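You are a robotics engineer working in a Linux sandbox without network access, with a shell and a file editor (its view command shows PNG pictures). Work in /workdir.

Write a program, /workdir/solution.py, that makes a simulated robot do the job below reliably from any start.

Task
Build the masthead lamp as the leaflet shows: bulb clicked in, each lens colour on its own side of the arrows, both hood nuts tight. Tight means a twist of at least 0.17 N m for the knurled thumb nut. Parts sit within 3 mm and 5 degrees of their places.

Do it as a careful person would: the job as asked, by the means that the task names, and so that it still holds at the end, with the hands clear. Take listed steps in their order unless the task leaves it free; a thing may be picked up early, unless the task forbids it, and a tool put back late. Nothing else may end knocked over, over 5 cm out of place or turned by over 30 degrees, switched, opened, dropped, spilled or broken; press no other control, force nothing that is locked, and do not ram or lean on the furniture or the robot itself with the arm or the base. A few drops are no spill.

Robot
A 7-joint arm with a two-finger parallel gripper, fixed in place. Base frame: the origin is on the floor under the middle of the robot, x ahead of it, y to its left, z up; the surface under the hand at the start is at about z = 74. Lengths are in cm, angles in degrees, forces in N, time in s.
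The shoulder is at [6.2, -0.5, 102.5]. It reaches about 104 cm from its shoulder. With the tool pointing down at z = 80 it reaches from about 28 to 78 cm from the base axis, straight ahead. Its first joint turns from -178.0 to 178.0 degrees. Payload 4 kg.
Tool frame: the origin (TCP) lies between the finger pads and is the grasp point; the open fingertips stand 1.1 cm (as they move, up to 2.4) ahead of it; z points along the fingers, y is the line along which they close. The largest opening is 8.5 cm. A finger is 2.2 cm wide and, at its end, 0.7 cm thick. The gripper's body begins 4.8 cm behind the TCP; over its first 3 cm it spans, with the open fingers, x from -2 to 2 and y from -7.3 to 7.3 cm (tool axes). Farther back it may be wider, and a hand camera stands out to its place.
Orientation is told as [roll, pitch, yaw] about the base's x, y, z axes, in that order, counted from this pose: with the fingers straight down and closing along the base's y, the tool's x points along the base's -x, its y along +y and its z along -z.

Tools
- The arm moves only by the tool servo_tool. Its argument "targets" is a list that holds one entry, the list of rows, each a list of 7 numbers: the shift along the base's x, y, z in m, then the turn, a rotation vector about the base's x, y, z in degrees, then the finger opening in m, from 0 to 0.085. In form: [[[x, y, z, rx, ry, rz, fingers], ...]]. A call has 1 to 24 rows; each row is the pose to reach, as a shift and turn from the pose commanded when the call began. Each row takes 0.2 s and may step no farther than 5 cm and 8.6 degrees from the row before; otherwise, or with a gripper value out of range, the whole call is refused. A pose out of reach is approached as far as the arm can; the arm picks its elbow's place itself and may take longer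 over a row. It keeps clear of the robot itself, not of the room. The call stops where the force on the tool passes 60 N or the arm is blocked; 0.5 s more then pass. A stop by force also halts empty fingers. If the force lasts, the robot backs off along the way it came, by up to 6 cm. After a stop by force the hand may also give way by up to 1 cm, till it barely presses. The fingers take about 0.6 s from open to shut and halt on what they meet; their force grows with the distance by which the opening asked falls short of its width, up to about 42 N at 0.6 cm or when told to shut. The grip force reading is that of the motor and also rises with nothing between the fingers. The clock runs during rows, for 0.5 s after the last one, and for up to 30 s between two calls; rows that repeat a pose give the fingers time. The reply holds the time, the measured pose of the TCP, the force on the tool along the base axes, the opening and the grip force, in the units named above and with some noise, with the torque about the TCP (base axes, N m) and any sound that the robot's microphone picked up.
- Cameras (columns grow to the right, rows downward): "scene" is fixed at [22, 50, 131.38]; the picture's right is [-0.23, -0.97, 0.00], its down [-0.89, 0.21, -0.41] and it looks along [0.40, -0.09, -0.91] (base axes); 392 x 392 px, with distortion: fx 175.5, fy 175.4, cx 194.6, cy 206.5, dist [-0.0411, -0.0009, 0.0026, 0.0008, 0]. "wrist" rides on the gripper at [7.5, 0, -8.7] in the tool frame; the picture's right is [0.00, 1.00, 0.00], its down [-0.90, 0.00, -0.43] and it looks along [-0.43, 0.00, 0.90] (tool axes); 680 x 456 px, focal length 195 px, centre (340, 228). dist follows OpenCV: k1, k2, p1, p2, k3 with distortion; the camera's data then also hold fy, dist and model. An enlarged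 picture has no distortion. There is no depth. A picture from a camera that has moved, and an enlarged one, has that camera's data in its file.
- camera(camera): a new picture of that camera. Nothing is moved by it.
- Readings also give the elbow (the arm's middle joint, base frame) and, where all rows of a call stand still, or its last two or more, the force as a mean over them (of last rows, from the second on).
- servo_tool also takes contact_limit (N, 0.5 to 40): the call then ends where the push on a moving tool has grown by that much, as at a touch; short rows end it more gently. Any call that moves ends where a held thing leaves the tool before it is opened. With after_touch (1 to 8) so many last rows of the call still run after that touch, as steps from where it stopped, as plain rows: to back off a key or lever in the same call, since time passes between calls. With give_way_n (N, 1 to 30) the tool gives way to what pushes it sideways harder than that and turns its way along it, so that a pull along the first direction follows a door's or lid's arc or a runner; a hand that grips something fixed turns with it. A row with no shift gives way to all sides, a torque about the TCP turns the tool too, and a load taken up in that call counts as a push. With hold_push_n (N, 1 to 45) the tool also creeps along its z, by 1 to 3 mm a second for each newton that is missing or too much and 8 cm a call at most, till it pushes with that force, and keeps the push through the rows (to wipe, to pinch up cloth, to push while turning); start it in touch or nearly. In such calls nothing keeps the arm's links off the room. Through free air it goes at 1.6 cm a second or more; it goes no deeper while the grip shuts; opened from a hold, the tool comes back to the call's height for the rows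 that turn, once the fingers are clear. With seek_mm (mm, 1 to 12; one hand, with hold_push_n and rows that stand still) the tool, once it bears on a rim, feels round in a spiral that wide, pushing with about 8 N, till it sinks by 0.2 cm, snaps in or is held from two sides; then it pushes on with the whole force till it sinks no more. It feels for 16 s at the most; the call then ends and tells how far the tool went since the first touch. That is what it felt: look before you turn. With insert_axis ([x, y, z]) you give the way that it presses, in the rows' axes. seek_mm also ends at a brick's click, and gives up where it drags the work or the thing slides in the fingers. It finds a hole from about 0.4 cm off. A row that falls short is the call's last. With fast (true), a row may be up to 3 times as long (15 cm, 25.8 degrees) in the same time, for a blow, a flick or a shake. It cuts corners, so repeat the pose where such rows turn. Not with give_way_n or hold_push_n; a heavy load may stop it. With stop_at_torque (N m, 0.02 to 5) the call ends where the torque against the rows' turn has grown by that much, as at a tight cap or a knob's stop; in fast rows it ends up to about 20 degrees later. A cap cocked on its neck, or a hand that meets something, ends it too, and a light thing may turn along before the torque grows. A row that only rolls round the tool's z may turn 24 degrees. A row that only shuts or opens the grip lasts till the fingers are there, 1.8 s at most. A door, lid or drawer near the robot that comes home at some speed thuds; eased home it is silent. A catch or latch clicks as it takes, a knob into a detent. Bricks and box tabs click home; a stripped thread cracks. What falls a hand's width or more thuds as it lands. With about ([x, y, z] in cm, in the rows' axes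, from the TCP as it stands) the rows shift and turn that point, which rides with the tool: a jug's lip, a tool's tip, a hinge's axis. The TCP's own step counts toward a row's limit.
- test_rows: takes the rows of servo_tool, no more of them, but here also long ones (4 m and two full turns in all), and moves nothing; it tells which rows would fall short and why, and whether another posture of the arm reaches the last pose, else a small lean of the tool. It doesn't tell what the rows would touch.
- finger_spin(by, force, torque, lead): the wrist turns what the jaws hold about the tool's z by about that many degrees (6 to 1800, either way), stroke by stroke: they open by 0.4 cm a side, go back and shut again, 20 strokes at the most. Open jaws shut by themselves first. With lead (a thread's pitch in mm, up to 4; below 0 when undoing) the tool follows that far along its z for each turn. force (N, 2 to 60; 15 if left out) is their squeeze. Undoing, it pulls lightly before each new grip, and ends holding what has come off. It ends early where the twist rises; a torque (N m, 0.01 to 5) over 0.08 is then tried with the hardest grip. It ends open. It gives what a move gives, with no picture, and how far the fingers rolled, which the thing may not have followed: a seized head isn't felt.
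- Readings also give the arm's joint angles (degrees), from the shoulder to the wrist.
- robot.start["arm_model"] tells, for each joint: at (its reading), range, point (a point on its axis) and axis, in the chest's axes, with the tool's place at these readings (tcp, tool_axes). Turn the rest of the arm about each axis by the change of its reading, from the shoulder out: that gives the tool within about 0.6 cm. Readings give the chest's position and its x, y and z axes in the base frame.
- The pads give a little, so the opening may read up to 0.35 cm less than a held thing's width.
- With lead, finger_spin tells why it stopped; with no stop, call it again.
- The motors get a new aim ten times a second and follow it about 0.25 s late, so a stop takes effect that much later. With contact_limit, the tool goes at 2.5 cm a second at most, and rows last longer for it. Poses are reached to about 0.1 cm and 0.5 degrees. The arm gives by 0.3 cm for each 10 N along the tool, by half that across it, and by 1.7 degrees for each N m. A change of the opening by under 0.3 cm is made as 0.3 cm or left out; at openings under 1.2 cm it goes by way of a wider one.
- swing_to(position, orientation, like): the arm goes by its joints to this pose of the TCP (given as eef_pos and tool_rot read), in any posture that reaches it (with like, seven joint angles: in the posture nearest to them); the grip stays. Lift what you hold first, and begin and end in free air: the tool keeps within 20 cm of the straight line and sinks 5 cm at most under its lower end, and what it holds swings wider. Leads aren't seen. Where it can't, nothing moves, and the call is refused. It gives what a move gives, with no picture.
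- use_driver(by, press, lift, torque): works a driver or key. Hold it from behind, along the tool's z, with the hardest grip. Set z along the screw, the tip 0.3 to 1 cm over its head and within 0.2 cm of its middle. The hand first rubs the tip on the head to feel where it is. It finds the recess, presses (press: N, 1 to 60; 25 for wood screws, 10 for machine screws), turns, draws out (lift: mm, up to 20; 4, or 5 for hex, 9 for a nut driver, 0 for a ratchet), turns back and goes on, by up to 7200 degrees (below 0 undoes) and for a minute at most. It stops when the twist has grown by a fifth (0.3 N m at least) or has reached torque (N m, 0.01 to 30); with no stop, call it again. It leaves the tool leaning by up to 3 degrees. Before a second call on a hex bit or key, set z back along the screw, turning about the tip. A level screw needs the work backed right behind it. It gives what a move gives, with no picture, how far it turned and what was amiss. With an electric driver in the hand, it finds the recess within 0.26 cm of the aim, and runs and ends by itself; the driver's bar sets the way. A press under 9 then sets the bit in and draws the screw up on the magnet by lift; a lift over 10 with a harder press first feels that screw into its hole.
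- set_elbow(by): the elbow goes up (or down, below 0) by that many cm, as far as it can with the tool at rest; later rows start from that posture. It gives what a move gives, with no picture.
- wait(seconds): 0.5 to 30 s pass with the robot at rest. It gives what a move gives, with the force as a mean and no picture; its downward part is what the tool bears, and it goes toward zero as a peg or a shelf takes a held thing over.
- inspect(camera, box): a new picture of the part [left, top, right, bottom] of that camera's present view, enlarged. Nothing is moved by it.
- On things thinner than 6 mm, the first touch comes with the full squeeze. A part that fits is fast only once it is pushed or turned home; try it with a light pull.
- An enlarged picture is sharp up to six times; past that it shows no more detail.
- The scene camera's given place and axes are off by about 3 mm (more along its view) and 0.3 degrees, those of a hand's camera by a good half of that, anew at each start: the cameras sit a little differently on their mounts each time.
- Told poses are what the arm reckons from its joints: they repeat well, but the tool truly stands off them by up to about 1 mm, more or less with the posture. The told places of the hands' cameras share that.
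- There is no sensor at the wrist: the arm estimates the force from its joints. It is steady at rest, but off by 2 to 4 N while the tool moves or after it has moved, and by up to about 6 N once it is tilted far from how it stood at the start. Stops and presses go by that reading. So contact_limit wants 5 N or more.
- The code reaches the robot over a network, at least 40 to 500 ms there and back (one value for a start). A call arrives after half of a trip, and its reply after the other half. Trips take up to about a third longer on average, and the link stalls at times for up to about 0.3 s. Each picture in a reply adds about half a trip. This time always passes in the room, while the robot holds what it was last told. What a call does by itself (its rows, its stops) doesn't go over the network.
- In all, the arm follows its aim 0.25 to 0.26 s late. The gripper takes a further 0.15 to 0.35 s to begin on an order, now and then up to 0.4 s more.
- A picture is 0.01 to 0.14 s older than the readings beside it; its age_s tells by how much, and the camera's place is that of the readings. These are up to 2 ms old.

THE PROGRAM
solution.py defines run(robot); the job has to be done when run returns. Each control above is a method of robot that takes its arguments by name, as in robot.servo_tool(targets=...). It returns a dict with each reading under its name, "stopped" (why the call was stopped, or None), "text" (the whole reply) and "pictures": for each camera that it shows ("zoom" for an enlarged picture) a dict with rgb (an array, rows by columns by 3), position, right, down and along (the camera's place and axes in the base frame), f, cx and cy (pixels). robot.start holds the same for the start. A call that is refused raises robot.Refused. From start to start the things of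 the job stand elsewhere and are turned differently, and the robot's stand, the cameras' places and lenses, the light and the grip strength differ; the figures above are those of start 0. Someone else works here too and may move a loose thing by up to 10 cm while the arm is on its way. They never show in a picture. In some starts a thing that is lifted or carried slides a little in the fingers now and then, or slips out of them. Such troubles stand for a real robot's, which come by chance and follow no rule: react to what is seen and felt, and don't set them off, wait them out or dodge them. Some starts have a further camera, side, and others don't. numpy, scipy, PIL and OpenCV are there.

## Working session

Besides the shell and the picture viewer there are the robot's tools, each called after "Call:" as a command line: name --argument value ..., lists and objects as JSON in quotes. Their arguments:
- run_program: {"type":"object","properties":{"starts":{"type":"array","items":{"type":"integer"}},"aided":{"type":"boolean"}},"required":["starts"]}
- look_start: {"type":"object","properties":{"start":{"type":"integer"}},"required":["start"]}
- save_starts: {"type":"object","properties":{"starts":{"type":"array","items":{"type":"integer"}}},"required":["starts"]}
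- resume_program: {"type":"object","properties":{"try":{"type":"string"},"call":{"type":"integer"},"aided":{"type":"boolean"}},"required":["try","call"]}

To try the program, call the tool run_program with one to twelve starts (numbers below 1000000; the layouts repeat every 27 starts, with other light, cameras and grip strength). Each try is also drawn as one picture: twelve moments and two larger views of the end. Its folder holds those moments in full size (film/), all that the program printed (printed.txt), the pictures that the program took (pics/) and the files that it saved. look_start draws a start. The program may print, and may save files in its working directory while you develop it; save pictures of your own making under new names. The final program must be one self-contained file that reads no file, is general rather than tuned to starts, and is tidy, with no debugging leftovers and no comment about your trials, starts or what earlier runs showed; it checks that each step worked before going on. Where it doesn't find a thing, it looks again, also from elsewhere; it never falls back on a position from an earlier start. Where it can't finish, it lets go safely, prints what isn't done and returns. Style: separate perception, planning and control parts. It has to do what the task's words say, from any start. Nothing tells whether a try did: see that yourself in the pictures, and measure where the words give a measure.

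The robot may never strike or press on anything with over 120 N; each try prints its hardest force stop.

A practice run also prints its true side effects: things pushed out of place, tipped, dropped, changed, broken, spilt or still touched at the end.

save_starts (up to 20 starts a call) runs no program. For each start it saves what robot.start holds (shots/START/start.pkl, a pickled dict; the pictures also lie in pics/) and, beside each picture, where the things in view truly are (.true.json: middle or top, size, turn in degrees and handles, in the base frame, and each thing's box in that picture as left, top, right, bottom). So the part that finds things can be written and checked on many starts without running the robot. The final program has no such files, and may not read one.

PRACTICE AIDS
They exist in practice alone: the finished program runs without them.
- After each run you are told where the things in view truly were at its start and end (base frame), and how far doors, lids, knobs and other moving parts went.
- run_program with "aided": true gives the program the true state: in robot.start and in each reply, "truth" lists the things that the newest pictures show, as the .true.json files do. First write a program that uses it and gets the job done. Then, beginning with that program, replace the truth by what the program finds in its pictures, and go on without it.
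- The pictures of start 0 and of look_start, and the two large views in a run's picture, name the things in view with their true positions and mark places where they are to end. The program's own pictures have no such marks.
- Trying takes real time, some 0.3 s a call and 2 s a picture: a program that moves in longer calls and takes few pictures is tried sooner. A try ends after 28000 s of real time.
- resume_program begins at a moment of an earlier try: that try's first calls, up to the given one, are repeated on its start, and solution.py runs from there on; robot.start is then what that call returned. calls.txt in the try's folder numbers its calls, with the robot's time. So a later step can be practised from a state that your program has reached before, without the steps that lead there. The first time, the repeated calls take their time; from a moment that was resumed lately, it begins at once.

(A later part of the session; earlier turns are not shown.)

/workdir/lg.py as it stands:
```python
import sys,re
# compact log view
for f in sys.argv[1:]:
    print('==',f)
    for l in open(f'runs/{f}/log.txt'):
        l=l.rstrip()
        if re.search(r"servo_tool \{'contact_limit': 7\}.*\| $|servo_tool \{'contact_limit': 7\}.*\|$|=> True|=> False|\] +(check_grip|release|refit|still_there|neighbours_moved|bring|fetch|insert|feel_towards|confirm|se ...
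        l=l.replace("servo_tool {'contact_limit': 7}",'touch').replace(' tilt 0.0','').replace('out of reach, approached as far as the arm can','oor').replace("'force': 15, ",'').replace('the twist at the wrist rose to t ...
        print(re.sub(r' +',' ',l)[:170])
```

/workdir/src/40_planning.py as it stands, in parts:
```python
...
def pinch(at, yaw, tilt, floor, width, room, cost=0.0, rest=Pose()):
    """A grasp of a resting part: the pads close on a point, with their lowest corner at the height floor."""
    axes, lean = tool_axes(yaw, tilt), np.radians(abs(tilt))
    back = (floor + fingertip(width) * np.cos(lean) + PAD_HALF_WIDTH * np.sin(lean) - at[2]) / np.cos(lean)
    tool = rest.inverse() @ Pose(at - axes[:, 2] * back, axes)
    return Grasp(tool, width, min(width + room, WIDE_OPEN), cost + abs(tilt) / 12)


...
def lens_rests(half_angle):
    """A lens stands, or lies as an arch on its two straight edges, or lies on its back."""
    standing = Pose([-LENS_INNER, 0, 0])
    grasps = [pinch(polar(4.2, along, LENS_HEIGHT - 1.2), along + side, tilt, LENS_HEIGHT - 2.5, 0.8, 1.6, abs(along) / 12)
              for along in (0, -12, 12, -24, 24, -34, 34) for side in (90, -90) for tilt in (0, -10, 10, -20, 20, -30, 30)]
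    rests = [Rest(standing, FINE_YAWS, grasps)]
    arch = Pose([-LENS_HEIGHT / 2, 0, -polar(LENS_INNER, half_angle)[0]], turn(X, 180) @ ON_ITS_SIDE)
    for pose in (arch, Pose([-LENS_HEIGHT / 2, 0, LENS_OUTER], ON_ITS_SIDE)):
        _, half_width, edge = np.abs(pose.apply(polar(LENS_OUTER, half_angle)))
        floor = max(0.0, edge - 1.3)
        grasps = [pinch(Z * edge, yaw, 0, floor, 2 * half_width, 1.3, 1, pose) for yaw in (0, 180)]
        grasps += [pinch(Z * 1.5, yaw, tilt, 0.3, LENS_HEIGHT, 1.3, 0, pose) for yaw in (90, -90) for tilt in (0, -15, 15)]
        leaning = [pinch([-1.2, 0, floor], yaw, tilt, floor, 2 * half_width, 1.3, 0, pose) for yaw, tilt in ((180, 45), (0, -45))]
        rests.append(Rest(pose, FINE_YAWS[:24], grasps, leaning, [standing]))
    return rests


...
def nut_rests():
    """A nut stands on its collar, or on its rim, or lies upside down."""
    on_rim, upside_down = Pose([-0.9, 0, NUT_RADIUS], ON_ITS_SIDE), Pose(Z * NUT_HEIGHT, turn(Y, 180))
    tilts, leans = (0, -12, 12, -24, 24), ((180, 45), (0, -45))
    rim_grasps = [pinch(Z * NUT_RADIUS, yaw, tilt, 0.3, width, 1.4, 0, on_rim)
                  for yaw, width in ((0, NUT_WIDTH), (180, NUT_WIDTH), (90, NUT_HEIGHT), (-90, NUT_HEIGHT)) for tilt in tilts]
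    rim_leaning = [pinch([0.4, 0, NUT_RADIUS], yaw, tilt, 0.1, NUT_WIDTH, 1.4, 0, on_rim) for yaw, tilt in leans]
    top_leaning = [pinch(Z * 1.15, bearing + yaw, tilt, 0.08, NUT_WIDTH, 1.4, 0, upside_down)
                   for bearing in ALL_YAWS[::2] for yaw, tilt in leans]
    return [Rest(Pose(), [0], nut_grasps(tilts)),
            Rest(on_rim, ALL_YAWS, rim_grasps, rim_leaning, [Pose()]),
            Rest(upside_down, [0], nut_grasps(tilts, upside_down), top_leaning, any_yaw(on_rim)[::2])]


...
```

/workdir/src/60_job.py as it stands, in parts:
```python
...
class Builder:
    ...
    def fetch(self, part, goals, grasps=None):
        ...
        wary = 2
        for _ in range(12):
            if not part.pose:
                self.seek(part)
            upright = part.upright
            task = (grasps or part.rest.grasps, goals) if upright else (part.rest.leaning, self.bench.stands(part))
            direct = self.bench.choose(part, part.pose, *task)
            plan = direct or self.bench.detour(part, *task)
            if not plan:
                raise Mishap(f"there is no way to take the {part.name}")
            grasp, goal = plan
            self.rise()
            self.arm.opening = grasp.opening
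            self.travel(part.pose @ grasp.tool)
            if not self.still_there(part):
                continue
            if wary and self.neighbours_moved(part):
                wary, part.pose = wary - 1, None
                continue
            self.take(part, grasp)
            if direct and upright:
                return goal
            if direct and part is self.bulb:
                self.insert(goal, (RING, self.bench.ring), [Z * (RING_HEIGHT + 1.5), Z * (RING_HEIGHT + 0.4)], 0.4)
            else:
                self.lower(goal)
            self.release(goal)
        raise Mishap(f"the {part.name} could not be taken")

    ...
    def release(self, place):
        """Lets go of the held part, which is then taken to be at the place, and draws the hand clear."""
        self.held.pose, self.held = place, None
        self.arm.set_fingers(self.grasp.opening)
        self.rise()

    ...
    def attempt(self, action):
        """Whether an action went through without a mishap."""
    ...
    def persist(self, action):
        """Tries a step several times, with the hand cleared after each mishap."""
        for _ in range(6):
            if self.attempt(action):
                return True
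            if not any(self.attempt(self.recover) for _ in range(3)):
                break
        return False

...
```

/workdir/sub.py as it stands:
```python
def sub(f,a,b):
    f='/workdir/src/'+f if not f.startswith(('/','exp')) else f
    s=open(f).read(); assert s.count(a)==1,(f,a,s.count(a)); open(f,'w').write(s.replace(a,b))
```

```bash
cd /workdir; python3 lg.py 029_start9 | grep -E "find (nut|white|green|red)|choose|detour|MISHAP|take|lower|left the|fingers|fit_|start_nut" | awk '/survey/{next} {print}' | sed 's/the commanded pose is now the measured one//; s/stopped in row//' | cut -c1-125 | awk 'NR>8' | grep -v "^\[\(178\|179\)" | head -150
```

```text
[180 441s] take nut G(tilt 0 cost 0.0 op 3.9)
[184 450s] lower P([ 4. -18. 0.] -122.4)
[187 456s] fingers NUT 0.80/82 d(tool) [ 0.04 -0.03 0.03] [ 0.04 -0. -0.03]
[192 468s] choose -> ['G(tilt 45 cost 3.8 op 3.9)', 'P([ 1.08 -14.1 1.24] -95.2 tilt 90.0)'] 0.2s
[195 476s] find nut ('0.85/115', 'P([ 4.07 -17.89 0. ] -122.4)')
[196 476s] take nut G(tilt 45 cost 3.8 op 3.9)
[201 488s] lower P([ 1.08 -14.1 1.24] -95.2 tilt 90.0)
[204 496s] fingers NUT 0.89/92 d(tool) [0.04 0.03 0.02] [ 0. 0.26 -0.02]
[209 510s] choose -> ['G(tilt 45 cost 3.8 op 3.9)', 'P([ 0.62 -32.18 1.24] -65.2 tilt 90.0)'] 0.2s
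[211 514s] find nut ('0.86/115', 'P([ 1.2 -31.94 0. ] -64.6)')
[212 514s] take nut G(tilt 45 cost 3.8 op 3.9)
[216 524s] lower P([ 0.62 -32.18 1.24] -65.2 tilt 90.0)
[219 530s] fingers NUT 0.89/98 d(tool) [0.06 0.02 0.04] [-0.02 0.15 0.16]
[225 541s] find nut ('0.72/130', 'P([ 1.08 -32.02 1.24] -73.2 tilt 90.0)')
[225 541s] choose -> None 0.0s
[231 554s] find red lens ('0.81/210', 'P([ 2.18 19.7 4.61] 56.0 tilt 90.0)')
[231 554s] find green lens ('0.73/224', 'P([ 13.11 -33.37 4.61] 115.9 tilt 90.0)')
[231 554s] find white lens ('0.83/162', 'P([ -2.28 -29.15 -1.81] 118.1 tilt 90.0)')
[231 554s] find nut ('0.69/257', 'P([ 0.98 -31.89 1.24] -64.2 tilt 90.0)')
[231 554s] find nut ('0.65/256', 'P([ 1.26 -14.01 1.24] -95.4 tilt 90.0)')
[231 554s] fit_lens red lens 56.25
[231 554s] choose -> ['G(tilt 45 cost 3.8 op 8.5)', 'P([ 1.82 16.01 0. ] -165.2)'] 0.3s
[233 588s] find red lens ('0.88/90', 'P([ 2.15 19.74 4.61] 56.0 tilt 90.0)')
[234 588s] take red lens G(tilt 45 cost 3.8 op 8.5)
[238 597s] lower P([ 1.82 16.01 0. ] -165.2)
[242 607s] fingers SIDE_LENS 0.91/81 d(tool) [-0.02 -0.02 0.15] [ 0.35 -0.06 0. ]
[247 621s] choose -> ['G(tilt 0 cost 0.0 op 2.4)', 'P([0. 0. 3.96] 56.3)'] 0.3s
[251 635s] find red lens ('0.88/103', 'P([ 1.73 15.96 0. ] -165.1)')
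[252 635s] take red lens G(tilt 0 cost 0.0 op 2.4)
[259 652s] fingers SIDE_LENS 0.82/61 d(tool) [-0. 0.02 0.01] [-0.05 -0.16 0.56]
[266 665s] fingers SIDE_LENS 0.86/61 d(tool) [-0.01 0.01 0.61] [-0.15 0.07 -0.59]
[275 680s] fit_lens green lens -56.25
[275 680s] choose -> ['G(tilt 45 cost 3.8 op 8.5)', 'P([ 11.01 -33.82 0. ] 104.8)'] 0.2s
[277 684s] find green lens ('0.79/112', 'P([ 12.92 -33.23 4.61] 115.8 tilt 90.0)')
[278 684s] take green lens G(tilt 45 cost 3.8 op 8.5)
[282 693s] lower P([ 11.01 -33.82 0. ] 104.8)
[285 699s] fingers SIDE_LENS 0.92/100 d(tool) [-0.02 0.03 0.15] [-3.69 -0.8 3.64]
[290 710s] choose -> ['G(tilt 0 cost 0.0 op 2.4)', 'P([0. 0. 3.96] -56.3)'] 0.3s
[293 716s] find green lens ('0.86/89', 'P([ 10.98 -33.77 0. ] 104.4)')
[294 716s] take green lens G(tilt 0 cost 0.0 op 2.4)
[302 736s] fingers SIDE_LENS 0.85/61 d(tool) [0.03 0.04 0.74] [-0.07 -0.48 -0.16]
[311 751s] fit_lens white lens 180
[311 751s] choose -> ['G(tilt 45 cost 3.8 op 8.5)', 'P([ -6.01 -20.18 0. ] -75.2)'] 0.4s
[313 755s] find white lens ('0.86/81', 'P([ -2.59 -29.04 -1.81] 118.1 tilt 90.0)')
[314 755s] take white lens G(tilt 45 cost 3.8 op 8.5)
[318 766s] lower P([ -6.01 -20.18 0. ] -75.2)
[320 769s] > servo_tool {} at [ -1.3 -25.78 10.55] F [-0.7, 1.6, 3.1] w 6.29 |  3: the held thing left the tool; 
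[320 770s] MISHAP the part slipped out of the fingers
[322 773s] fit_lens white lens 180
[328 782s] find white lens ('0.58/160', 'P([ 2.08 -34.25 -1.81] 153.1 tilt 90.0)')
[328 782s] find nut ('0.56/283', 'P([ 0.6 -14.93 1.24] -14.4 tilt 90.0)')
[328 782s] find nut None
[328 782s] choose -> None 0.0s
[328 782s] detour -> ['G(tilt 90 cost 0.0 op 7.3)', 'P([ -1.08 -29.83 -1.84] 108.1 tilt 90.0)'] 0.4s
[330 810s] find white lens ('0.58/50', 'P([ 1.99 -34.17 -1.81] 154.7 tilt 90.0)')
[331 810s] take white lens G(tilt 90 cost 0.0 op 7.3)
[335 820s] lower P([ -1.08 -29.83 -1.84] 108.1 tilt 90.0)
[338 824s] fingers STERN_LENS 0.83/29 d(tool) [ 0.1 -0.09 0.09] [ 1.79 -0.4 0.15]
[343 835s] choose -> ['G(tilt 45 cost 3.8 op 8.5)', 'P([ -0.99 -30.82 0. ] 104.8)'] 0.3s
[345 840s] find white lens ('0.89/80', 'P([ -1.04 -29.72 -1.84] 107.8 tilt 90.0)')
[346 840s] take white lens G(tilt 45 cost 3.8 op 8.5)
[350 851s] lower P([ -0.99 -30.82 0. ] 104.8)
[354 863s] MISHAP the fingers do not hold the white lens
[356 866s] fit_lens white lens 180
[362 876s] find white lens ('0.83/224', 'P([ -0.89 -28.61 4.61] 91.3 tilt 90.0)')
[362 876s] find nut ('0.69/259', 'P([ -0.14 -32.38 1.24] -64.3 tilt 90.0)')
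[362 876s] find nut ('0.56/289', 'P([ 0.19 -14.68 1.24] -4.1 tilt 90.0)')
[362 876s] choose -> ['G(tilt 45 cost 3.8 op 8.5)', 'P([ 1.81 -25.03 0. ] 164.8)'] 0.2s
[364 903s] find white lens ('0.85/90', 'P([ -1. -28.6 4.61] 91.3 tilt 90.0)')
[365 903s] take white lens G(tilt 45 cost 3.8 op 8.5)
[369 912s] lower P([ 1.81 -25.03 0. ] 164.8)
[373 923s] fingers STERN_LENS 0.86/76 d(tool) [-0.12 -0.08 0.08] [2.45 0.68 2.66]
[378 934s] choose -> ['G(tilt 0 cost 0.0 op 2.4)', 'P([0. 0. 3.96] 180.0)'] 0.2s
[381 941s] find white lens ('0.86/69', 'P([ 1.79 -25.1 0. ] 164.9)')
[382 941s] take white lens G(tilt 0 cost 0.0 op 2.4)
[389 954s] fingers STERN_LENS 0.78/61 d(tool) [ 0.02 -0. 0. ] [0.24 0.01 0.11]
[398 970s] fit_hood
[398 970s] choose -> ['G(tilt 0 cost 0.0 op 4.4)', 'P([0. 0. 9.9] -0.0)'] 0.1s
[401 980s] take hood G(tilt 0 cost 0.0 op 4.4)
[408 992s] fingers HOOD 0.74/132 d(tool) [0.01 0.02 0.04] [-0.15 0.01 -0.13]
[416 1002s] start_nut nut 112.50
[416 1002s] choose -> ['G(tilt 45 cost 3.8 op 3.9)', 'P([ -2. -30. 0.] 104.8)'] 0.3s
[419 1012s] find nut ('0.82/114', 'P([ -0.1 -32.74 1.24] -65.1 tilt 90.0)')
[420 1012s] take nut G(tilt 45 cost 3.8 op 3.9)
[424 1022s] lower P([ -2. -30. 0.] 104.8)
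[425 1022s] > servo_tool {} at [ 1.03 -35.09 9.35] F [1.1, 1.4, 0.4] w 0.0 |  8: the held thing left the tool; 
[425 1024s] MISHAP the part slipped out of the fingers
[428 1027s] start_nut nut 112.50
[435 1039s] find nut ('0.77/231', 'P([ 0.04 -32.16 0. ] 4.8)')
[435 1039s] find nut ('0.67/256', 'P([ 1.23 -14.01 1.24] -94.8 tilt 90.0)')
[435 1039s] choose -> ['G(tilt 0 cost 0.0 op 3.9)', 'P([-2.22 5.37 11.05] -0.0)'] 0.4s
[437 1054s] find nut ('0.85/114', 'P([ -0.11 -32.19 0. ] 5.3)')
[438 1054s] take nut G(tilt 0 cost 0.0 op 3.9)
[445 1069s] fingers NUT 0.72/77 d(tool) [-0.15 -0.05 0.32] [-0.4 -1.93 0.16]
[451 1076s] > finger_spin {'by': 360, 'torque': 0.3, 'lead': 1.0} at [-2.21 5.28 13.63] F [0.1, 1.3, 1.4] w 3.51 | fingers ro
[454 1110s] > finger_spin {'by': 720, 'torque': 0.3, 'lead': 1.0} at [-2.24 5.29 13.48] F [-0.2, 1.5, 1.6] w 3.51 | fingers r
[457 1169s] > finger_spin {'by': 720, 'torque': 0.3, 'lead': 1.0} at [-2.26 5.19 13.42] F [-0.1, 1.6, 0.8] w 3.51 | fingers r
[460 1229s] > finger_spin {'by': 720, 'torque': 0.3, 'lead': 1.0} at [-2.2 5.33 13.44] F [-0.2, 0.8, 3.1] w 3.51 | fingers ro
[463 1270s] > finger_spin {'by': 720, 'torque': 0.3, 'lead': 1.0} at [-2.33 5.35 13.48] F [-0.6, 1.3, 1.7] w 3.51 | fingers r
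[464 1282s] start_nut nut -112.50
[464 1282s] choose -> ['G(tilt 45 cost 3.8 op 3.9)', 'P([ -2. -15. 0.] 104.8)'] 0.3s
[467 1290s] find nut ('0.84/114', 'P([ 1.19 -14.19 1.24] -95.2 tilt 90.0)')
[467 1290s] take nut G(tilt 45 cost 3.8 op 3.9)
[471 1299s] lower P([ -2. -15. 0.] 104.8)
[475 1309s] fingers NUT 0.82/86 d(tool) [ 0.44 -0.01 0.19] [-0.06 3.28 -0.63]
[480 1322s] choose -> ['G(tilt 0 cost 0.0 op 3.9)', 'P([-2.22 -5.37 11.05] -135.0)'] 0.1s
[482 1324s] find nut ('0.82/115', 'P([ -2.01 -14.97 0. ] 104.8)')
[482 1324s] take nut G(tilt 0 cost 0.0 op 3.9)
[488 1336s] > servo_tool {} at [ -2.06 -15.03 11.09] F [-0.9, 1.5, 1.1] w 0.0 |  10: the held thing left the tool; the comman
[488 1338s] MISHAP the part slipped out of the fingers
[491 1342s] start_nut nut -112.50
[498 1353s] find nut ('0.77/263', 'P([ 0.61 -12.57 1.4 ] 173.9 tilt 180.0)')
[498 1353s] choose -> ['G(tilt 135 cost 3.8 op 3.9)', 'P([ -1.77 -15.87 1.24] 104.8 tilt 90.0)'] 0.6s
[500 1364s] find nut ('0.68/130', 'P([ 0.68 -12.64 1.4 ] 173.4 tilt 180.0)')
[500 1364s] take nut G(tilt 135 cost 3.8 op 3.9)
[505 1376s] MISHAP the fingers do not hold the nut
[510 1385s] start_nut nut -112.50
[518 1400s] find nut ('0.74/262', 'P([ -0.06 -12.07 1.4 ] 174.6 tilt 180.0)')
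[518 1400s] choose -> ['G(tilt 135 cost 3.8 op 3.9)', 'P([ -1.77 -15.87 1.24] 104.8 tilt 90.0)'] 0.6s
[520 1413s] find nut ('0.66/131', 'P([ 0.07 -12.14 1.4 ] 169.3 tilt 180.0)')
[520 1413s] take nut G(tilt 135 cost 3.8 op 3.9)
[525 1426s] lower P([ -1.77 -15.87 1.24] 104.8 tilt 90.0)
[529 1436s] fingers NUT 0.79/100 d(tool) [ 0.05 -0.02 0.03] [-0.01 -0.13 0.05]
[534 1450s] choose -> None 0.0s
[534 1450s] detour -> None 2.1s
[534 1450s] MISHAP there is no way to take the nut
[535 1453s] start_nut nut -112.50
[535 1453s] choose -> None 0.0s
[535 1453s] detour -> None 2.0s
[535 1453s] MISHAP there is no way to take the nut
[536 1456s] start_nut nut -112.50
[536 1456s] choose -> None 0.0s
[536 1456s] detour -> None 1.9s
[536 1456s] MISHAP there is no way to take the nut
[537 1459s] start_nut nut -112.50
[537 1459s] choose -> None 0.0s
[537 1459s] detour -> None 2.0s
[537 1459s] MISHAP there is no way to take the nut
```

```bash
cd /workdir && python3 - <<'EOF'
from sub import sub
sub('40_planning.py','floor = max(0.0, edge - 1.3)','floor = max(-0.11, edge - 1.3)')
sub('40_planning.py','grasps = [pinch(Z * edge, yaw, 0, floor, 2 * half_width, 1.3, 1, pose)','grasps = [pinch(Z * edge, yaw, 0, max(floor, 0.05), 2 * half_width, 1.3, 1, pose)')
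sub('40_planning.py','pinch(Z * 1.15, bearing + yaw, tilt, 0.08,','pinch(Z * 1.18, bearing + yaw, tilt, -0.08,')
sub('60_job.py','''            if not plan:
                raise Mishap''','''            if not plan:
                part.pose = None
                raise Mishap''')
sub('60_job.py','''            self.release(goal)
        raise''','''            self.release(goal if goal.R[2, 2] > 0.9 or not direct else None)
        raise''')
sub('60_job.py','''        for _ in range(6):
            if self.attempt(action)''','''        for _ in range(10):
            if self.attempt(action)''')
EOF
ls runs/029_start9/state4*; python3 resume.py 029_start9 491 "onward(9,1)"
```

```text
runs/029_start9/state416.pkl
runs/029_start9/state425.pkl
runs/029_start9/state428.pkl
runs/029_start9/state452.pkl
runs/029_start9/state464.pkl
runs/029_start9/state488.pkl
runs/029_start9/state491.pkl
```

Call:
resume_program --try "029_start9" --call 491

```text
start 9: the program ran to its end; ended at 1462 s after 129 calls; force stops 1, the hardest at 105 N; side effects: none; picture: runs/030_start9/film.png
truly, at the start (base frame, cm): red sector lens middle [76.5, 10.9, 78.2], turned -76.0 degrees; green sector lens middle [35.2, 39.5, 78.2], turned 118.0 degrees; white sector lens middle [33.2, 27.9, 78.2], turned -89.0 degrees; lamp hood middle [60.6, 5.8, 76.8], turned -81.0 degrees; masthead bulb middle [57.9, 25.0, 76.2], turned -122.0 degrees; knurled thumb nut middle [24.7, 56.0, 75.9], turned 99.0 degrees; knurled thumb nut middle [34.7, 45.6, 75.9], turned -130.0 degrees; masthead lamp base middle [48.4, 34.3, 81.1], turned -45.0 degrees; lamp work board middle [46.3, 32.2, 75.1], turned -45.0 degrees
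truly, at the end (base frame, cm): red sector lens middle [49.8, 32.6, 82.2], turned -70.0 degrees; green sector lens middle [37.2, 33.0, 76.5], turned 23.0 degrees; white sector lens middle [31.9, 53.5, 76.6], turned -139.0 degrees; lamp hood middle [60.6, 5.8, 76.8], turned -81.0 degrees; masthead bulb middle [48.7, 35.9, 82.2], turned -112.0 degrees; knurled thumb nut middle [24.0, 55.7, 76.4], turned 70.0 degrees; knurled thumb nut middle [37.3, 44.0, 76.4], turned -141.0 degrees; masthead lamp base middle [48.7, 35.9, 81.1], turned -37.0 degrees; lamp work board middle [46.3, 32.2, 75.1], turned -45.0 degrees; masthead lamp leaflet middle [70.3, 52.3, 87.3], turned -54.0 degrees
492 Trouble: the hand did not get where it was sent.
513 Trouble: the hand did not get where it was sent.
531 Trouble: the hand did not get where it was sent.
549 Trouble: the hand did not get where it was sent.
567 Trouble: the hand did not get where it was sent.
585 Trouble: the hand did not get where it was sent.
601 Trouble: the part slipped out of the fingers.
614 Trouble: the hand did not get where it was sent.
616 Trouble: the hand did not get where it was sent.
618 Trouble: the hand did not get where it was sent.
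620 Trouble: the hand did not get where it was sent.
undone ['start the right nut']
```

```bash
cd /workdir && ls runs/030_start9 | grep -v "^o[0-9]" | head -20; head -30 runs/030_start9/log.txt | cut -c1-220; grep -n -i "force\|stop" runs/030_start9/calls.txt runs/030_start9/printed.txt | head; paste <(sed -n '168,491p' runs/029_start9/calls.txt) <(sed -n '168,491p' runs/030_start9/calls.txt) | awk 'NR%25==1'
```

```text
calls.txt
film
film.png
log.txt
pics
printed.txt
solution.py
state491.pkl
state492.pkl
state493.pkl
state513.pkl
state522.pkl
state531.pkl
state540.pkl
state549.pkl
state558.pkl
state567.pkl
state576.pkl
state585.pkl
state594.pkl
[491 1166s] start_nut nut -112.50
[491 1166s]  fetch nut [24] [24]
[491 1166s]   seek nut
[491 1166s]    survey
[492 1166s]       > servo_tool {} at [-10.67 -20.13  41.2 ] F [2.6, 0.1, 1.9] w 8.53 | hardest press of base, trunk or arm so far: 32 N ; stops so far: 3, the hardest at 105 N
[492 1168s]     MISHAP the hand did not get where it was sent
[492 1168s] recover
[493 1168s]    > wait {'seconds': 0.5} at [-10.67 -20.13  41.22] F [2.6, 0.2, 2.0] w 8.53 | hardest press of base, trunk or arm so far: 32 N ; stops so far: 3, the hardest at 105 N
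[493 1169s] start_nut nut -112.50
[493 1169s]  fetch nut [24] [24]
[493 1169s]   seek nut
[493 1169s]    survey
[494 1169s]       > servo_tool {} at [  8.08 -22.03  31.  ] F [1.3, 1.7, 1.7] w 8.53 | hardest press of base, trunk or arm so far: 32 N ; stops so far: 3, the hardest at 105 N
[495 1172s]       > set_elbow {'by': 15} at [  8.05 -22.01  30.95] F [-0.1, 0.4, 1.4] w 8.53 | out of reach, approached as far as the arm can: row 1 ; hardest press of base, trunk or arm so far: 32 N ; stops so far: 3, t
[497 1174s]       > servo_tool {} at [ 8.05  0.01 30.98] F [-1.7, 2.5, 1.3] w 8.53 | hardest press of base, trunk or arm so far: 32 N ; stops so far: 3, the hardest at 105 N
[498 1177s]       > set_elbow {'by': 15} at [ 8.04 -0.01 30.94] F [-1.0, 1.4, 1.6] w 8.53 | out of reach, approached as far as the arm can: row 1 ; hardest press of base, trunk or arm so far: 32 N ; stops so far: 3, the 
[500 1179s]       > servo_tool {} at [ 7.99 21.87 31.02] F [-0.2, 0.3, 0.6] w 8.53 | hardest press of base, trunk or arm so far: 32 N ; stops so far: 3, the hardest at 105 N
[501 1182s]       > set_elbow {'by': 15} at [ 7.99 21.87 31.  ] F [-0.2, 0.2, 0.6] w 8.53 | out of reach, approached as far as the arm can: row 1 ; hardest press of base, trunk or arm so far: 32 N ; stops so far: 3, the 
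[502 1183s]     find nut ('0.69/259', 'P([  0.92 -32.02   1.24] -62.1 tilt 90.0)')
[502 1183s]   choose -> ['G(tilt 45 cost 3.8 op 3.9)', 'P([  1. -30.   0.] 164.8 tilt 0.0)'] 0.3s
[503 1183s]     > servo_tool {} at [ -0.31 -27.29  11.55] F [0.9, 2.3, 2.4] w 3.88 | hardest press of base, trunk or arm so far: 32 N ; stops so far: 3, the hardest at 105 N
[504 1199s]     > servo_tool {} at [  2.15 -34.3    9.59] F [1.8, 1.2, 1.6] w 3.88 | hardest press of base, trunk or arm so far: 32 N ; stops so far: 3, the hardest at 105 N
[505 1200s]     > set_elbow {'by': 15} at [  2.16 -34.31   9.65] F [1.1, 1.6, 1.1] w 3.88 | out of reach, approached as far as the arm can: row 1 ; hardest press of base, trunk or arm so far: 32 N ; stops so far: 3, the 
[505 1202s]   still_there nut
[506 1202s]    find nut ('0.90/130', 'P([  0.81 -32.11   1.24] -63.5 tilt 90.0)')
[506 1202s]    => True
[506 1202s]   neighbours_moved nut
[506 1202s]    => False
[506 1202s]   take nut G(tilt 45 cost 3.8 op 3.9)
[507 1202s]      > servo_tool {} at [  1.97 -34.43   9.65] F [1.6, 1.4, 0.7] w 3.88 | hardest press of base, trunk or arm so far: 32 N ; stops so far: 3, the hardest at 105 N
168 394.9 s servo_tool	168 394.9 s servo_tool
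193 473.4 s servo_tool	193 473.4 s servo_tool
218 530.1 s servo_tool	218 530.0 s servo_tool
243 608.4 s servo_tool	243 606.7 s servo_tool
268 668.8 s servo_tool	268 666.8 s servo_tool
293 715.9 s inspect	293 713.6 s inspect
318 766.2 s servo_tool	318 764.9 s servo_tool
343 835.0 s servo_tool	343 845.2 s servo_tool
368 909.5 s inspect	368 920.8 s inspect
393 963.4 s servo_tool	393 973.4 s servo_tool
418 1012.2 s servo_tool	418 1022.8 s servo_tool
443 1065.3 s servo_tool	443 1076.2 s servo_tool
468 1292.9 s servo_tool	468 1117.4 s servo_tool
```

View /workdir/runs/030_start9/film.png

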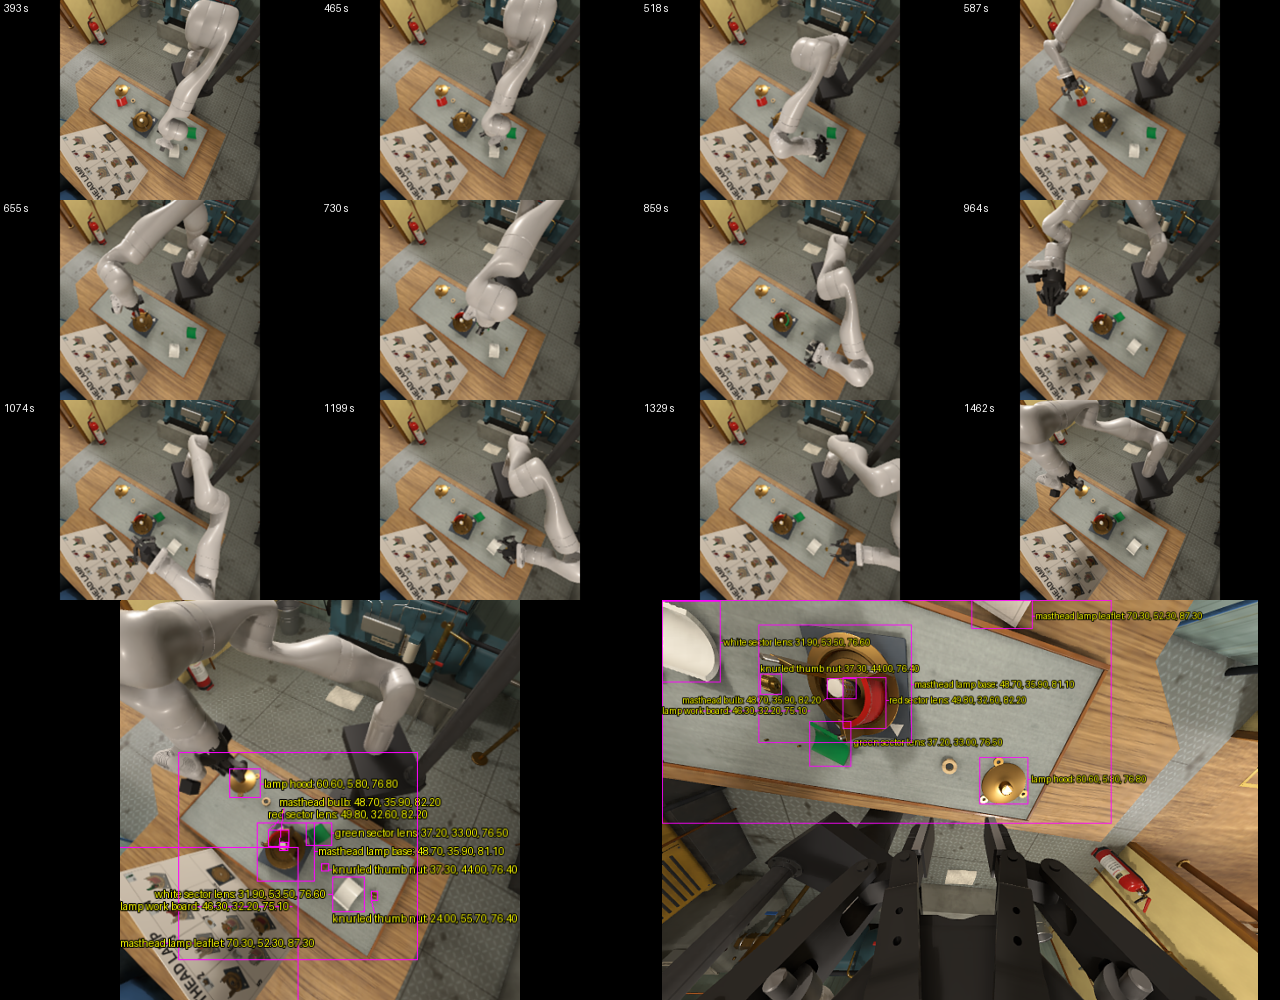

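```bash
cd /workdir && wc -l src/* && cat src/00_head.py src/10_geometry.py src/20_models.py
```

```text
    9 src/00_head.py
  174 src/10_geometry.py
  138 src/20_models.py
  315 src/30_perception.py
  236 src/40_planning.py
  136 src/50_control.py
  402 src/60_job.py
 1410 total
import collections
import functools
import itertools

import cv2
import numpy as np
from scipy.spatial import ConvexHull
from scipy.spatial.transform import Rotation

# ----------------------------------------------------------------------------
# Geometry
# ----------------------------------------------------------------------------

X, Y, Z = np.eye(3)
TOOL_DOWN = np.diag([-1.0, 1.0, -1.0])


def unit(v):
    v = np.asarray(v, float)
    return v / np.linalg.norm(v, axis=-1, keepdims=True)


def turn(axis, degrees):
    return Rotation.from_rotvec(unit(axis) * degrees, degrees=True).as_matrix()


def turn_vector(rot):
    return Rotation.from_matrix(rot).as_rotvec(degrees=True)


def heading(v):
    return float(np.degrees(np.arctan2(v[1], v[0])))


def wrap(degrees):
    return (degrees + 180.0) % 360.0 - 180.0


def angle_between(a, b):
    return float(np.degrees(np.arccos(np.clip(unit(a) @ unit(b), -1, 1))))


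def polar(radius, degrees, z=0.0):
    a = np.radians(degrees)
    return np.stack(np.broadcast_arrays(radius * np.cos(a), radius * np.sin(a), z), axis=-1)


class Pose:
    """A rigid motion: position p (cm) and rotation matrix R."""

    def __init__(self, p=(0.0, 0.0, 0.0), R=np.eye(3)):
        self.p = np.array(p, float)
        self.R = np.array(R, float)

    def __matmul__(self, other):
        return Pose(self.apply(other.p), self.R @ other.R)

    def apply(self, points):
        return np.asarray(points) @ self.R.T + self.p

    def local(self, points):
        return (np.asarray(points) - self.p) @ self.R

    def inverse(self):
        return Pose(-self.p @ self.R, self.R.T)

    def shifted(self, shift):
        return Pose(self.p + shift, self.R)

    def raised(self, height):
        return self.shifted(Z * height)

    def nudged(self, step, pivot=None):
        """Shifted by step[:3] and turned about the pivot by the rotation vector step[3:6]."""
        rot = Rotation.from_rotvec(step[3:6], degrees=True).as_matrix()
        pivot = self.p if pivot is None else pivot
        return Pose(pivot + rot @ (self.p - pivot) + step[:3], rot @ self.R)


def box(low, high, pose=Pose()):
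    return pose.apply(np.array(list(itertools.product(*zip(low, high))), float))


def drum(radius, z0, z1, at=(0, 0, 0), top_radius=None):
    angles = np.arange(0, 360, 20)
    return np.vstack([polar(radius, angles, z0), polar(top_radius or radius, angles, z1)]) + at


def wall(r0, r1, z0, z1, half_angle=180.0, at=(0, 0, 0)):
    """A curved wall as a list of convex pieces."""
    cuts = np.linspace(-half_angle, half_angle, int(half_angle / 12) + 2)
    inner = r0 / np.cos(np.radians(cuts[1] - cuts[0]) / 2)
    return [np.vstack([polar(r, cuts[i:i + 2], z) for r in (inner, r1) for z in (z0, z1)]) + at
            for i in range(len(cuts) - 1)]


def line(a, b, count):
    """An edge as rows of point and tangent."""
    a, b = np.asarray(a, float), np.asarray(b, float)
    points = a + (b - a) * ((np.arange(count) + 0.5) / count)[:, None]
    return np.hstack([points, np.tile(unit(b - a), (count, 1))])


def outline(corners, count):
    return np.vstack([line(a, b, count) for a, b in zip(corners, np.roll(corners, -1, axis=0))])


def arc(radius, z, count, at=(0, 0, 0), half_angle=180.0):
    angles = half_angle * (2 * (np.arange(count) + 0.5) / count - 1)
    return np.hstack([polar(radius, angles, z) + at, polar(1.0, angles + 90)])


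class Shape:
    """A rigid thing: convex pieces, sharp edges, and cylinders that show an outline."""

    def __init__(self, pieces, edges=(), cylinders=()):
        self.pieces = pieces
        self.corners = np.vstack(pieces)
        self.low, self.high = self.corners.min(axis=0), self.corners.max(axis=0)
        self.middle = (self.low + self.high) / 2
        self.radius = float(np.linalg.norm(self.corners - self.middle, axis=1).max())
        self.sharp = np.vstack(edges) if len(edges) else np.zeros((0, 6))
        self.cylinders = cylinders
        planes = [np.unique(ConvexHull(piece).equations.round(5), axis=0) for piece in pieces]
        self.first = np.cumsum([0] + [len(p) for p in planes[:-1]])
        self.planes = np.vstack(planes)

    def edges(self, eye):
        """All edges as seen from a point of the shape's frame, the hidden ones included."""
        rows = [self.sharp]
        for radius, z0, z1, at, count in self.cylinders:
            away = eye - at
            spread = np.degrees(np.arccos(radius / max(np.hypot(*away[:2]), radius)))
            for side in (-1, 1):
                foot = polar(radius, heading(away) + side * spread) + at
                rows.append(line(foot + Z * z0, foot + Z * z1, count))
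        return np.vstack(rows)

    def distance(self, points):
        """Distance of each point from the surface, below zero inside; a little short near corners."""
        heights = points @ self.planes[:, :3].T + self.planes[:, 3]
        return np.maximum.reduceat(heights, self.first, axis=1).min(axis=1)

    def hides(self, points, eye, grow=-0.03):
        """Whether the line from each point to the eye passes through the shape."""
        height = points @ self.planes[:, :3].T + self.planes[:, 3] - grow
        slope = (eye - points) @ self.planes[:, :3].T
        slope[np.abs(slope) < 1e-9] = 1e-9
        cross = -height / slope
        enter = np.maximum.reduceat(np.where(slope < 0, cross, 0.0), self.first, axis=1)
        leave = np.minimum.reduceat(np.where(slope > 0, cross, 1.0), self.first, axis=1)
        return (leave > np.maximum(enter, 0.0)).any(axis=1)

    def apart(self, first, second):
        """The farthest that any point lies from itself between two poses."""
        return float(np.linalg.norm(first.apply(self.corners) - second.apply(self.corners), axis=1).max())

    def bounds(self, margin):
        return box(self.low - margin, self.high + margin)

    def skin(self):
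        """Points all over the shape, about half a centimetre apart."""
        points = [self.corners]
        for piece in self.pieces:
            for a, b, c in piece[ConvexHull(piece).simplices]:
                n = int(max(np.linalg.norm(b - a), np.linalg.norm(c - a), np.linalg.norm(c - b)) / 0.5) + 1
                u, v = np.triu_indices(n + 1)
                points.append(a + np.outer(u / n, b - a) + np.outer(1 - v / n, c - a))
        points = np.vstack(points)
        return points[np.unique(np.round(points / 0.4), axis=0, return_index=True)[1]]


def gap(shape, pose, things, most=2.0):
    """The smallest distance from a shape to any of the things, which are pairs of shape and pose."""
    for other, where in things:
        points = (pose.inverse() @ where).apply(other.skin)
        points = points[((points > shape.low - abs(most)) & (points < shape.high + abs(most))).all(axis=1)]
        if len(points):
            most = min(most, float(shape.distance(points).min()))
            if most < -0.3:
                break
    return most
# ----------------------------------------------------------------------------
# Models. The lamp's frame: x along the arrows, y to the left, z up from the board.
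# ----------------------------------------------------------------------------

ORIGIN = np.zeros(3)
BOARD_LOW, BOARD_HIGH = np.array([-14.5, -40.0]), np.array([20.5, 40.0])
BOARD_THICKNESS, RIM_HEIGHT = 1.2, 0.4
RING_AT, RING_HEIGHT = np.array([9.0, 16.0, 0.0]), 1.0
PEGS_AT = ([11.0, -13.4, 0.0], [11.0, -19.0, 0.0])
GROOVE_FLOOR, GROOVE_LIP, SOCKET_TOP, POST_TOP, STUD_TOP = 3.87, 4.4, 5.8, 9.9, 11.9
POST_ANGLES, STUD_CIRCLE = (0.0, 112.5, -112.5), 5.81
LENS_INNER, LENS_OUTER, LENS_HEIGHT, LENS_SEAT = 3.95, 4.61, 5.96, 3.96
SIDE_HALF_ANGLE, STERN_HALF_ANGLE = 51.2, 62.7
BULB_RADIUS, CAP_LENGTH, BULB_LENGTH, BULB_SEAT = 1.05, 1.5, 4.6, 4.85
HOOD_RADIUS, LUG_HEIGHT, KNOB_RADIUS, HOOD_HEIGHT = 5.18, 0.47, 1.4, 3.2
NUT_RADIUS, NUT_WIDTH, NUT_HEIGHT = 1.24, 2.45, 1.4
THREAD_START, NUT_SEAT, PITCH = 11.05, 10.53, 0.1
PAD_HALF_WIDTH, PAD_LENGTH, WIDE_OPEN = 1.1, 3.75, 8.5


def arrow(tip, tail, half_width, y, z, count):
    return outline(np.array([[tip, y, z], [tail, y + half_width, z], [tail, y - half_width, z]]), count)


def lamp_shape():
    pieces = [box([-7.5, -7.5, 0], [7.5, 7.5, 0.8]), drum(5.0, 0.8, 3.4), drum(6.6, 3.4, GROOVE_FLOOR),
              drum(3.78, GROOVE_FLOOR, GROOVE_LIP), drum(1.2, GROOVE_LIP, SOCKET_TOP),
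              *wall(4.72, 5.02, GROOVE_FLOOR, GROOVE_LIP)]
    edges = [arrow(7.09, 4.8, 1.37, side * 5.03, 0.97, 8) for side in (1, -1)]
    edges += [outline(polar(7.51 * 2 ** 0.5, np.arange(45, 360, 90), z), 12) for z in (0.0, 0.8)]
    edges += [arc(6.6, GROOVE_FLOOR, 60), arc(6.6, 3.4, 40), arc(3.77, GROOVE_LIP, 24), arc(4.72, GROOVE_LIP, 24),
              arc(1.2, SOCKET_TOP, 24), arc(1.2, GROOVE_LIP, 16)]
    cylinders = [(1.2, GROOVE_LIP, SOCKET_TOP, ORIGIN, 4)]
    for angle, top in zip(POST_ANGLES, (11.1, STUD_TOP, STUD_TOP)):
        post = box([3.63, -0.29, GROOVE_FLOOR], [6.49, 0.29, POST_TOP], Pose(R=turn(Z, angle)))
        stud = polar(STUD_CIRCLE, angle)
        pieces += [post, drum(0.29, POST_TOP, top, stud)]
        edges += [line(post[i], post[i + 1], 8) for i in (0, 2, 4, 6)] + [outline(post[[1, 3, 7, 5]], 3)]
        cylinders.append((0.29, POST_TOP, top - 0.2, stud, 6))
    return Shape(pieces, edges, cylinders)


def ring_shape():
    edges = [arc(1.6, RING_HEIGHT, 40), arc(1.6, 0, 24), arc(0.83, RING_HEIGHT - 0.1, 24)]
    return Shape(wall(0.83, 1.6, 0, RING_HEIGHT - 0.05), edges, [(1.6, 0, RING_HEIGHT, ORIGIN, 4)])


def fittings_shape():
    """The board's rim and pegs."""
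    (x0, y0), (x1, y1) = BOARD_LOW, BOARD_HIGH
    strips = [(x0, y0, x1, y0 + 0.7), (x0, y1 - 0.7, x1, y1), (x0, y0, x0 + 0.7, y1), (x1 - 0.7, y0, x1, y1)]
    return Shape([box([a, b, 0], [c, d, RIM_HEIGHT]) for a, b, c, d in strips]
                 + [drum(0.25, 0, 0.75, at) for at in PEGS_AT])


def lens_shape(half_angle):
    edges = [arc(r, z, count, half_angle=half_angle)
             for r in (LENS_INNER, LENS_OUTER) for z, count in ((0, 16), (LENS_HEIGHT, 24))]
    for end in (half_angle, -half_angle):
        edges.append(line(polar(LENS_INNER, end), polar(LENS_INNER, end, LENS_HEIGHT), 12))
        edges += [line(polar(LENS_INNER, end, z), polar(LENS_OUTER, end, z), 4) for z in (0, LENS_HEIGHT)]
        edges += [line(polar(LENS_OUTER, end, z), polar(LENS_OUTER, end, z + 0.7), 2) for z in (0, LENS_HEIGHT - 0.7)]
    return Shape(wall(LENS_INNER, LENS_OUTER, 0, LENS_HEIGHT, half_angle), edges)


def hood_shape():
    pieces = [drum(HOOD_RADIUS, 0, LUG_HEIGHT), drum(HOOD_RADIUS, LUG_HEIGHT, 1.3, top_radius=KNOB_RADIUS),
              drum(KNOB_RADIUS, 1.3, HOOD_HEIGHT - 0.1)]
    edges = [arc(HOOD_RADIUS, LUG_HEIGHT, 48), arc(HOOD_RADIUS, 0, 36), arc(KNOB_RADIUS, 1.3, 12),
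             arrow(1.04, -0.72, 1.06, 0, HOOD_HEIGHT + 0.05, 7)]
    for angle in POST_ANGLES:
        at = polar(STUD_CIRCLE, angle)
        pieces.append(drum(1.06, 0, LUG_HEIGHT, at))
        edges += [arc(1.06, LUG_HEIGHT, 20, at), arc(1.06, 0, 12, at), arc(0.43, LUG_HEIGHT, 10, at)]
    return Shape(pieces, edges, [(KNOB_RADIUS, 1.3, HOOD_HEIGHT - 0.4, ORIGIN, 4)])


def bulb_shape():
    pieces = [drum(BULB_RADIUS, CAP_LENGTH, BULB_LENGTH - 0.25), drum(0.75, 0.1, CAP_LENGTH),
              drum(0.95, BULB_LENGTH - 0.25, BULB_LENGTH - 0.05), drum(0.62, 0, 0.1)]
    edges = [arc(BULB_RADIUS, CAP_LENGTH, 36), arc(0.755, CAP_LENGTH, 16), arc(0.63, 0, 24), arc(1.0, BULB_LENGTH - 0.05, 30)]
    edges += [arc(1.09, row + side * 0.21, 18) for row in (2.2, 3.0, 3.8) for side in (-1, 1)]
    return Shape(pieces, edges, [(1.06, CAP_LENGTH, BULB_LENGTH - 0.3, ORIGIN, 10), (0.755, 0.1, CAP_LENGTH, ORIGIN, 10)])


def nut_shape():
    edges = [arc(NUT_RADIUS - 0.01, NUT_HEIGHT, 60), arc(NUT_RADIUS - 0.01, 0.4, 40), arc(0.32, NUT_HEIGHT, 24),
             arc(0.6, 0, 24), arc(0.32, 0, 24)]
    return Shape([drum(1.2, 0.4, NUT_HEIGHT), drum(0.6, 0, 0.4)], edges, [(NUT_RADIUS, 0.4, NUT_HEIGHT, ORIGIN, 4)])


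def fingertip(opening):
    """How far the fingertips stand ahead of the tool centre point."""
    return np.sqrt(5.75 ** 2 - (opening / 2 - 0.57) ** 2) - 3.3


@functools.lru_cache(None)
def pads_shape(opening):
    tip, w = fingertip(opening), PAD_HALF_WIDTH
    profile = [(w, tip - PAD_LENGTH), (w, tip - 0.25), (w - 0.4, tip), (0.4 - w, tip), (-w, tip - 0.25), (-w, tip - PAD_LENGTH)]
    pieces, edges = [], []
    for side in (1, -1):
        face, back = (np.array([[x, side * (opening / 2 + d), z] for x, z in profile]) for d in (0.0, 0.68))
        pieces.append(np.vstack([face, back]))
        edges += [line(back[0], back[1], 10), line(face[1], back[1], 8), line(face[2], face[3], 6),
                  line(face[4], face[5], 12), line(face[0], back[0], 6)]
    return Shape(pieces, edges)


@functools.lru_cache(None)
def hand_shape(opening):
    """The gripper with its camera and the wrist, in the tool's frame."""
    tip, half = fingertip(opening), opening / 2
    finger = [pads_shape(opening).pieces[0],
              box([-0.8, half + 0.7, tip - 4.5], [0.8, half + 1.45, tip - 0.6]),
              np.vstack([box([-1.45, half + 0.05, tip - 4.8], [1.45, half + 1.6, tip - PAD_LENGTH]),
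                         box([-2.0, 0.6, -8.4], [2.0, 2.4, -6.0])]),
              np.vstack([box([-1.3, half + 1.4, tip - 5.4], [1.3, half + 3.4, tip - 4.2]),
                         box([-1.3, 3.0, -9.6], [1.3, 7.0 + 0.05 * opening, -6.8])])]
    body = [box([-2.0, -4.2, -10], [2.0, 4.2, -7.5]), box([-2.0, -2.0, -8], [2.0, 2.0, -4.8]),
            drum(4.0, -15, -10), drum(4.8, -36, -15), box([-5.6, -1.9, -12.2], [-3, 1.9, -8.3]),
            box([3.5, -4.6, -17.2], [8.2, 4.6, -13.5])]
    camera = np.array([[x, y, z] for x, z in ((6.4, -9.4), (8.9, -8.3), (10, -10.6), (3.8, -12.8)) for y in (-2.2, 2.2)])
    return Shape(finger + [piece * [1, -1, 1] for piece in finger] + body + [camera])


@functools.lru_cache(None)
def sight_blocker(opening):
    """What the hand camera can see of the gripper."""
    return Shape(hand_shape(opening).pieces[:10])


LAMP, RING, FITTINGS = lamp_shape(), ring_shape(), fittings_shape()
BULB, HOOD, NUT = bulb_shape(), hood_shape(), nut_shape()
SIDE_LENS, STERN_LENS = lens_shape(SIDE_HALF_ANGLE), lens_shape(STERN_HALF_ANGLE)
LEAFLET_ROOM = Shape([np.array([[x, y, z] for x, z in ((-14, -1), (-27.5, 26.5), (-45, 26.5), (-45, -1)) for y in (-35, 35)])])
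```

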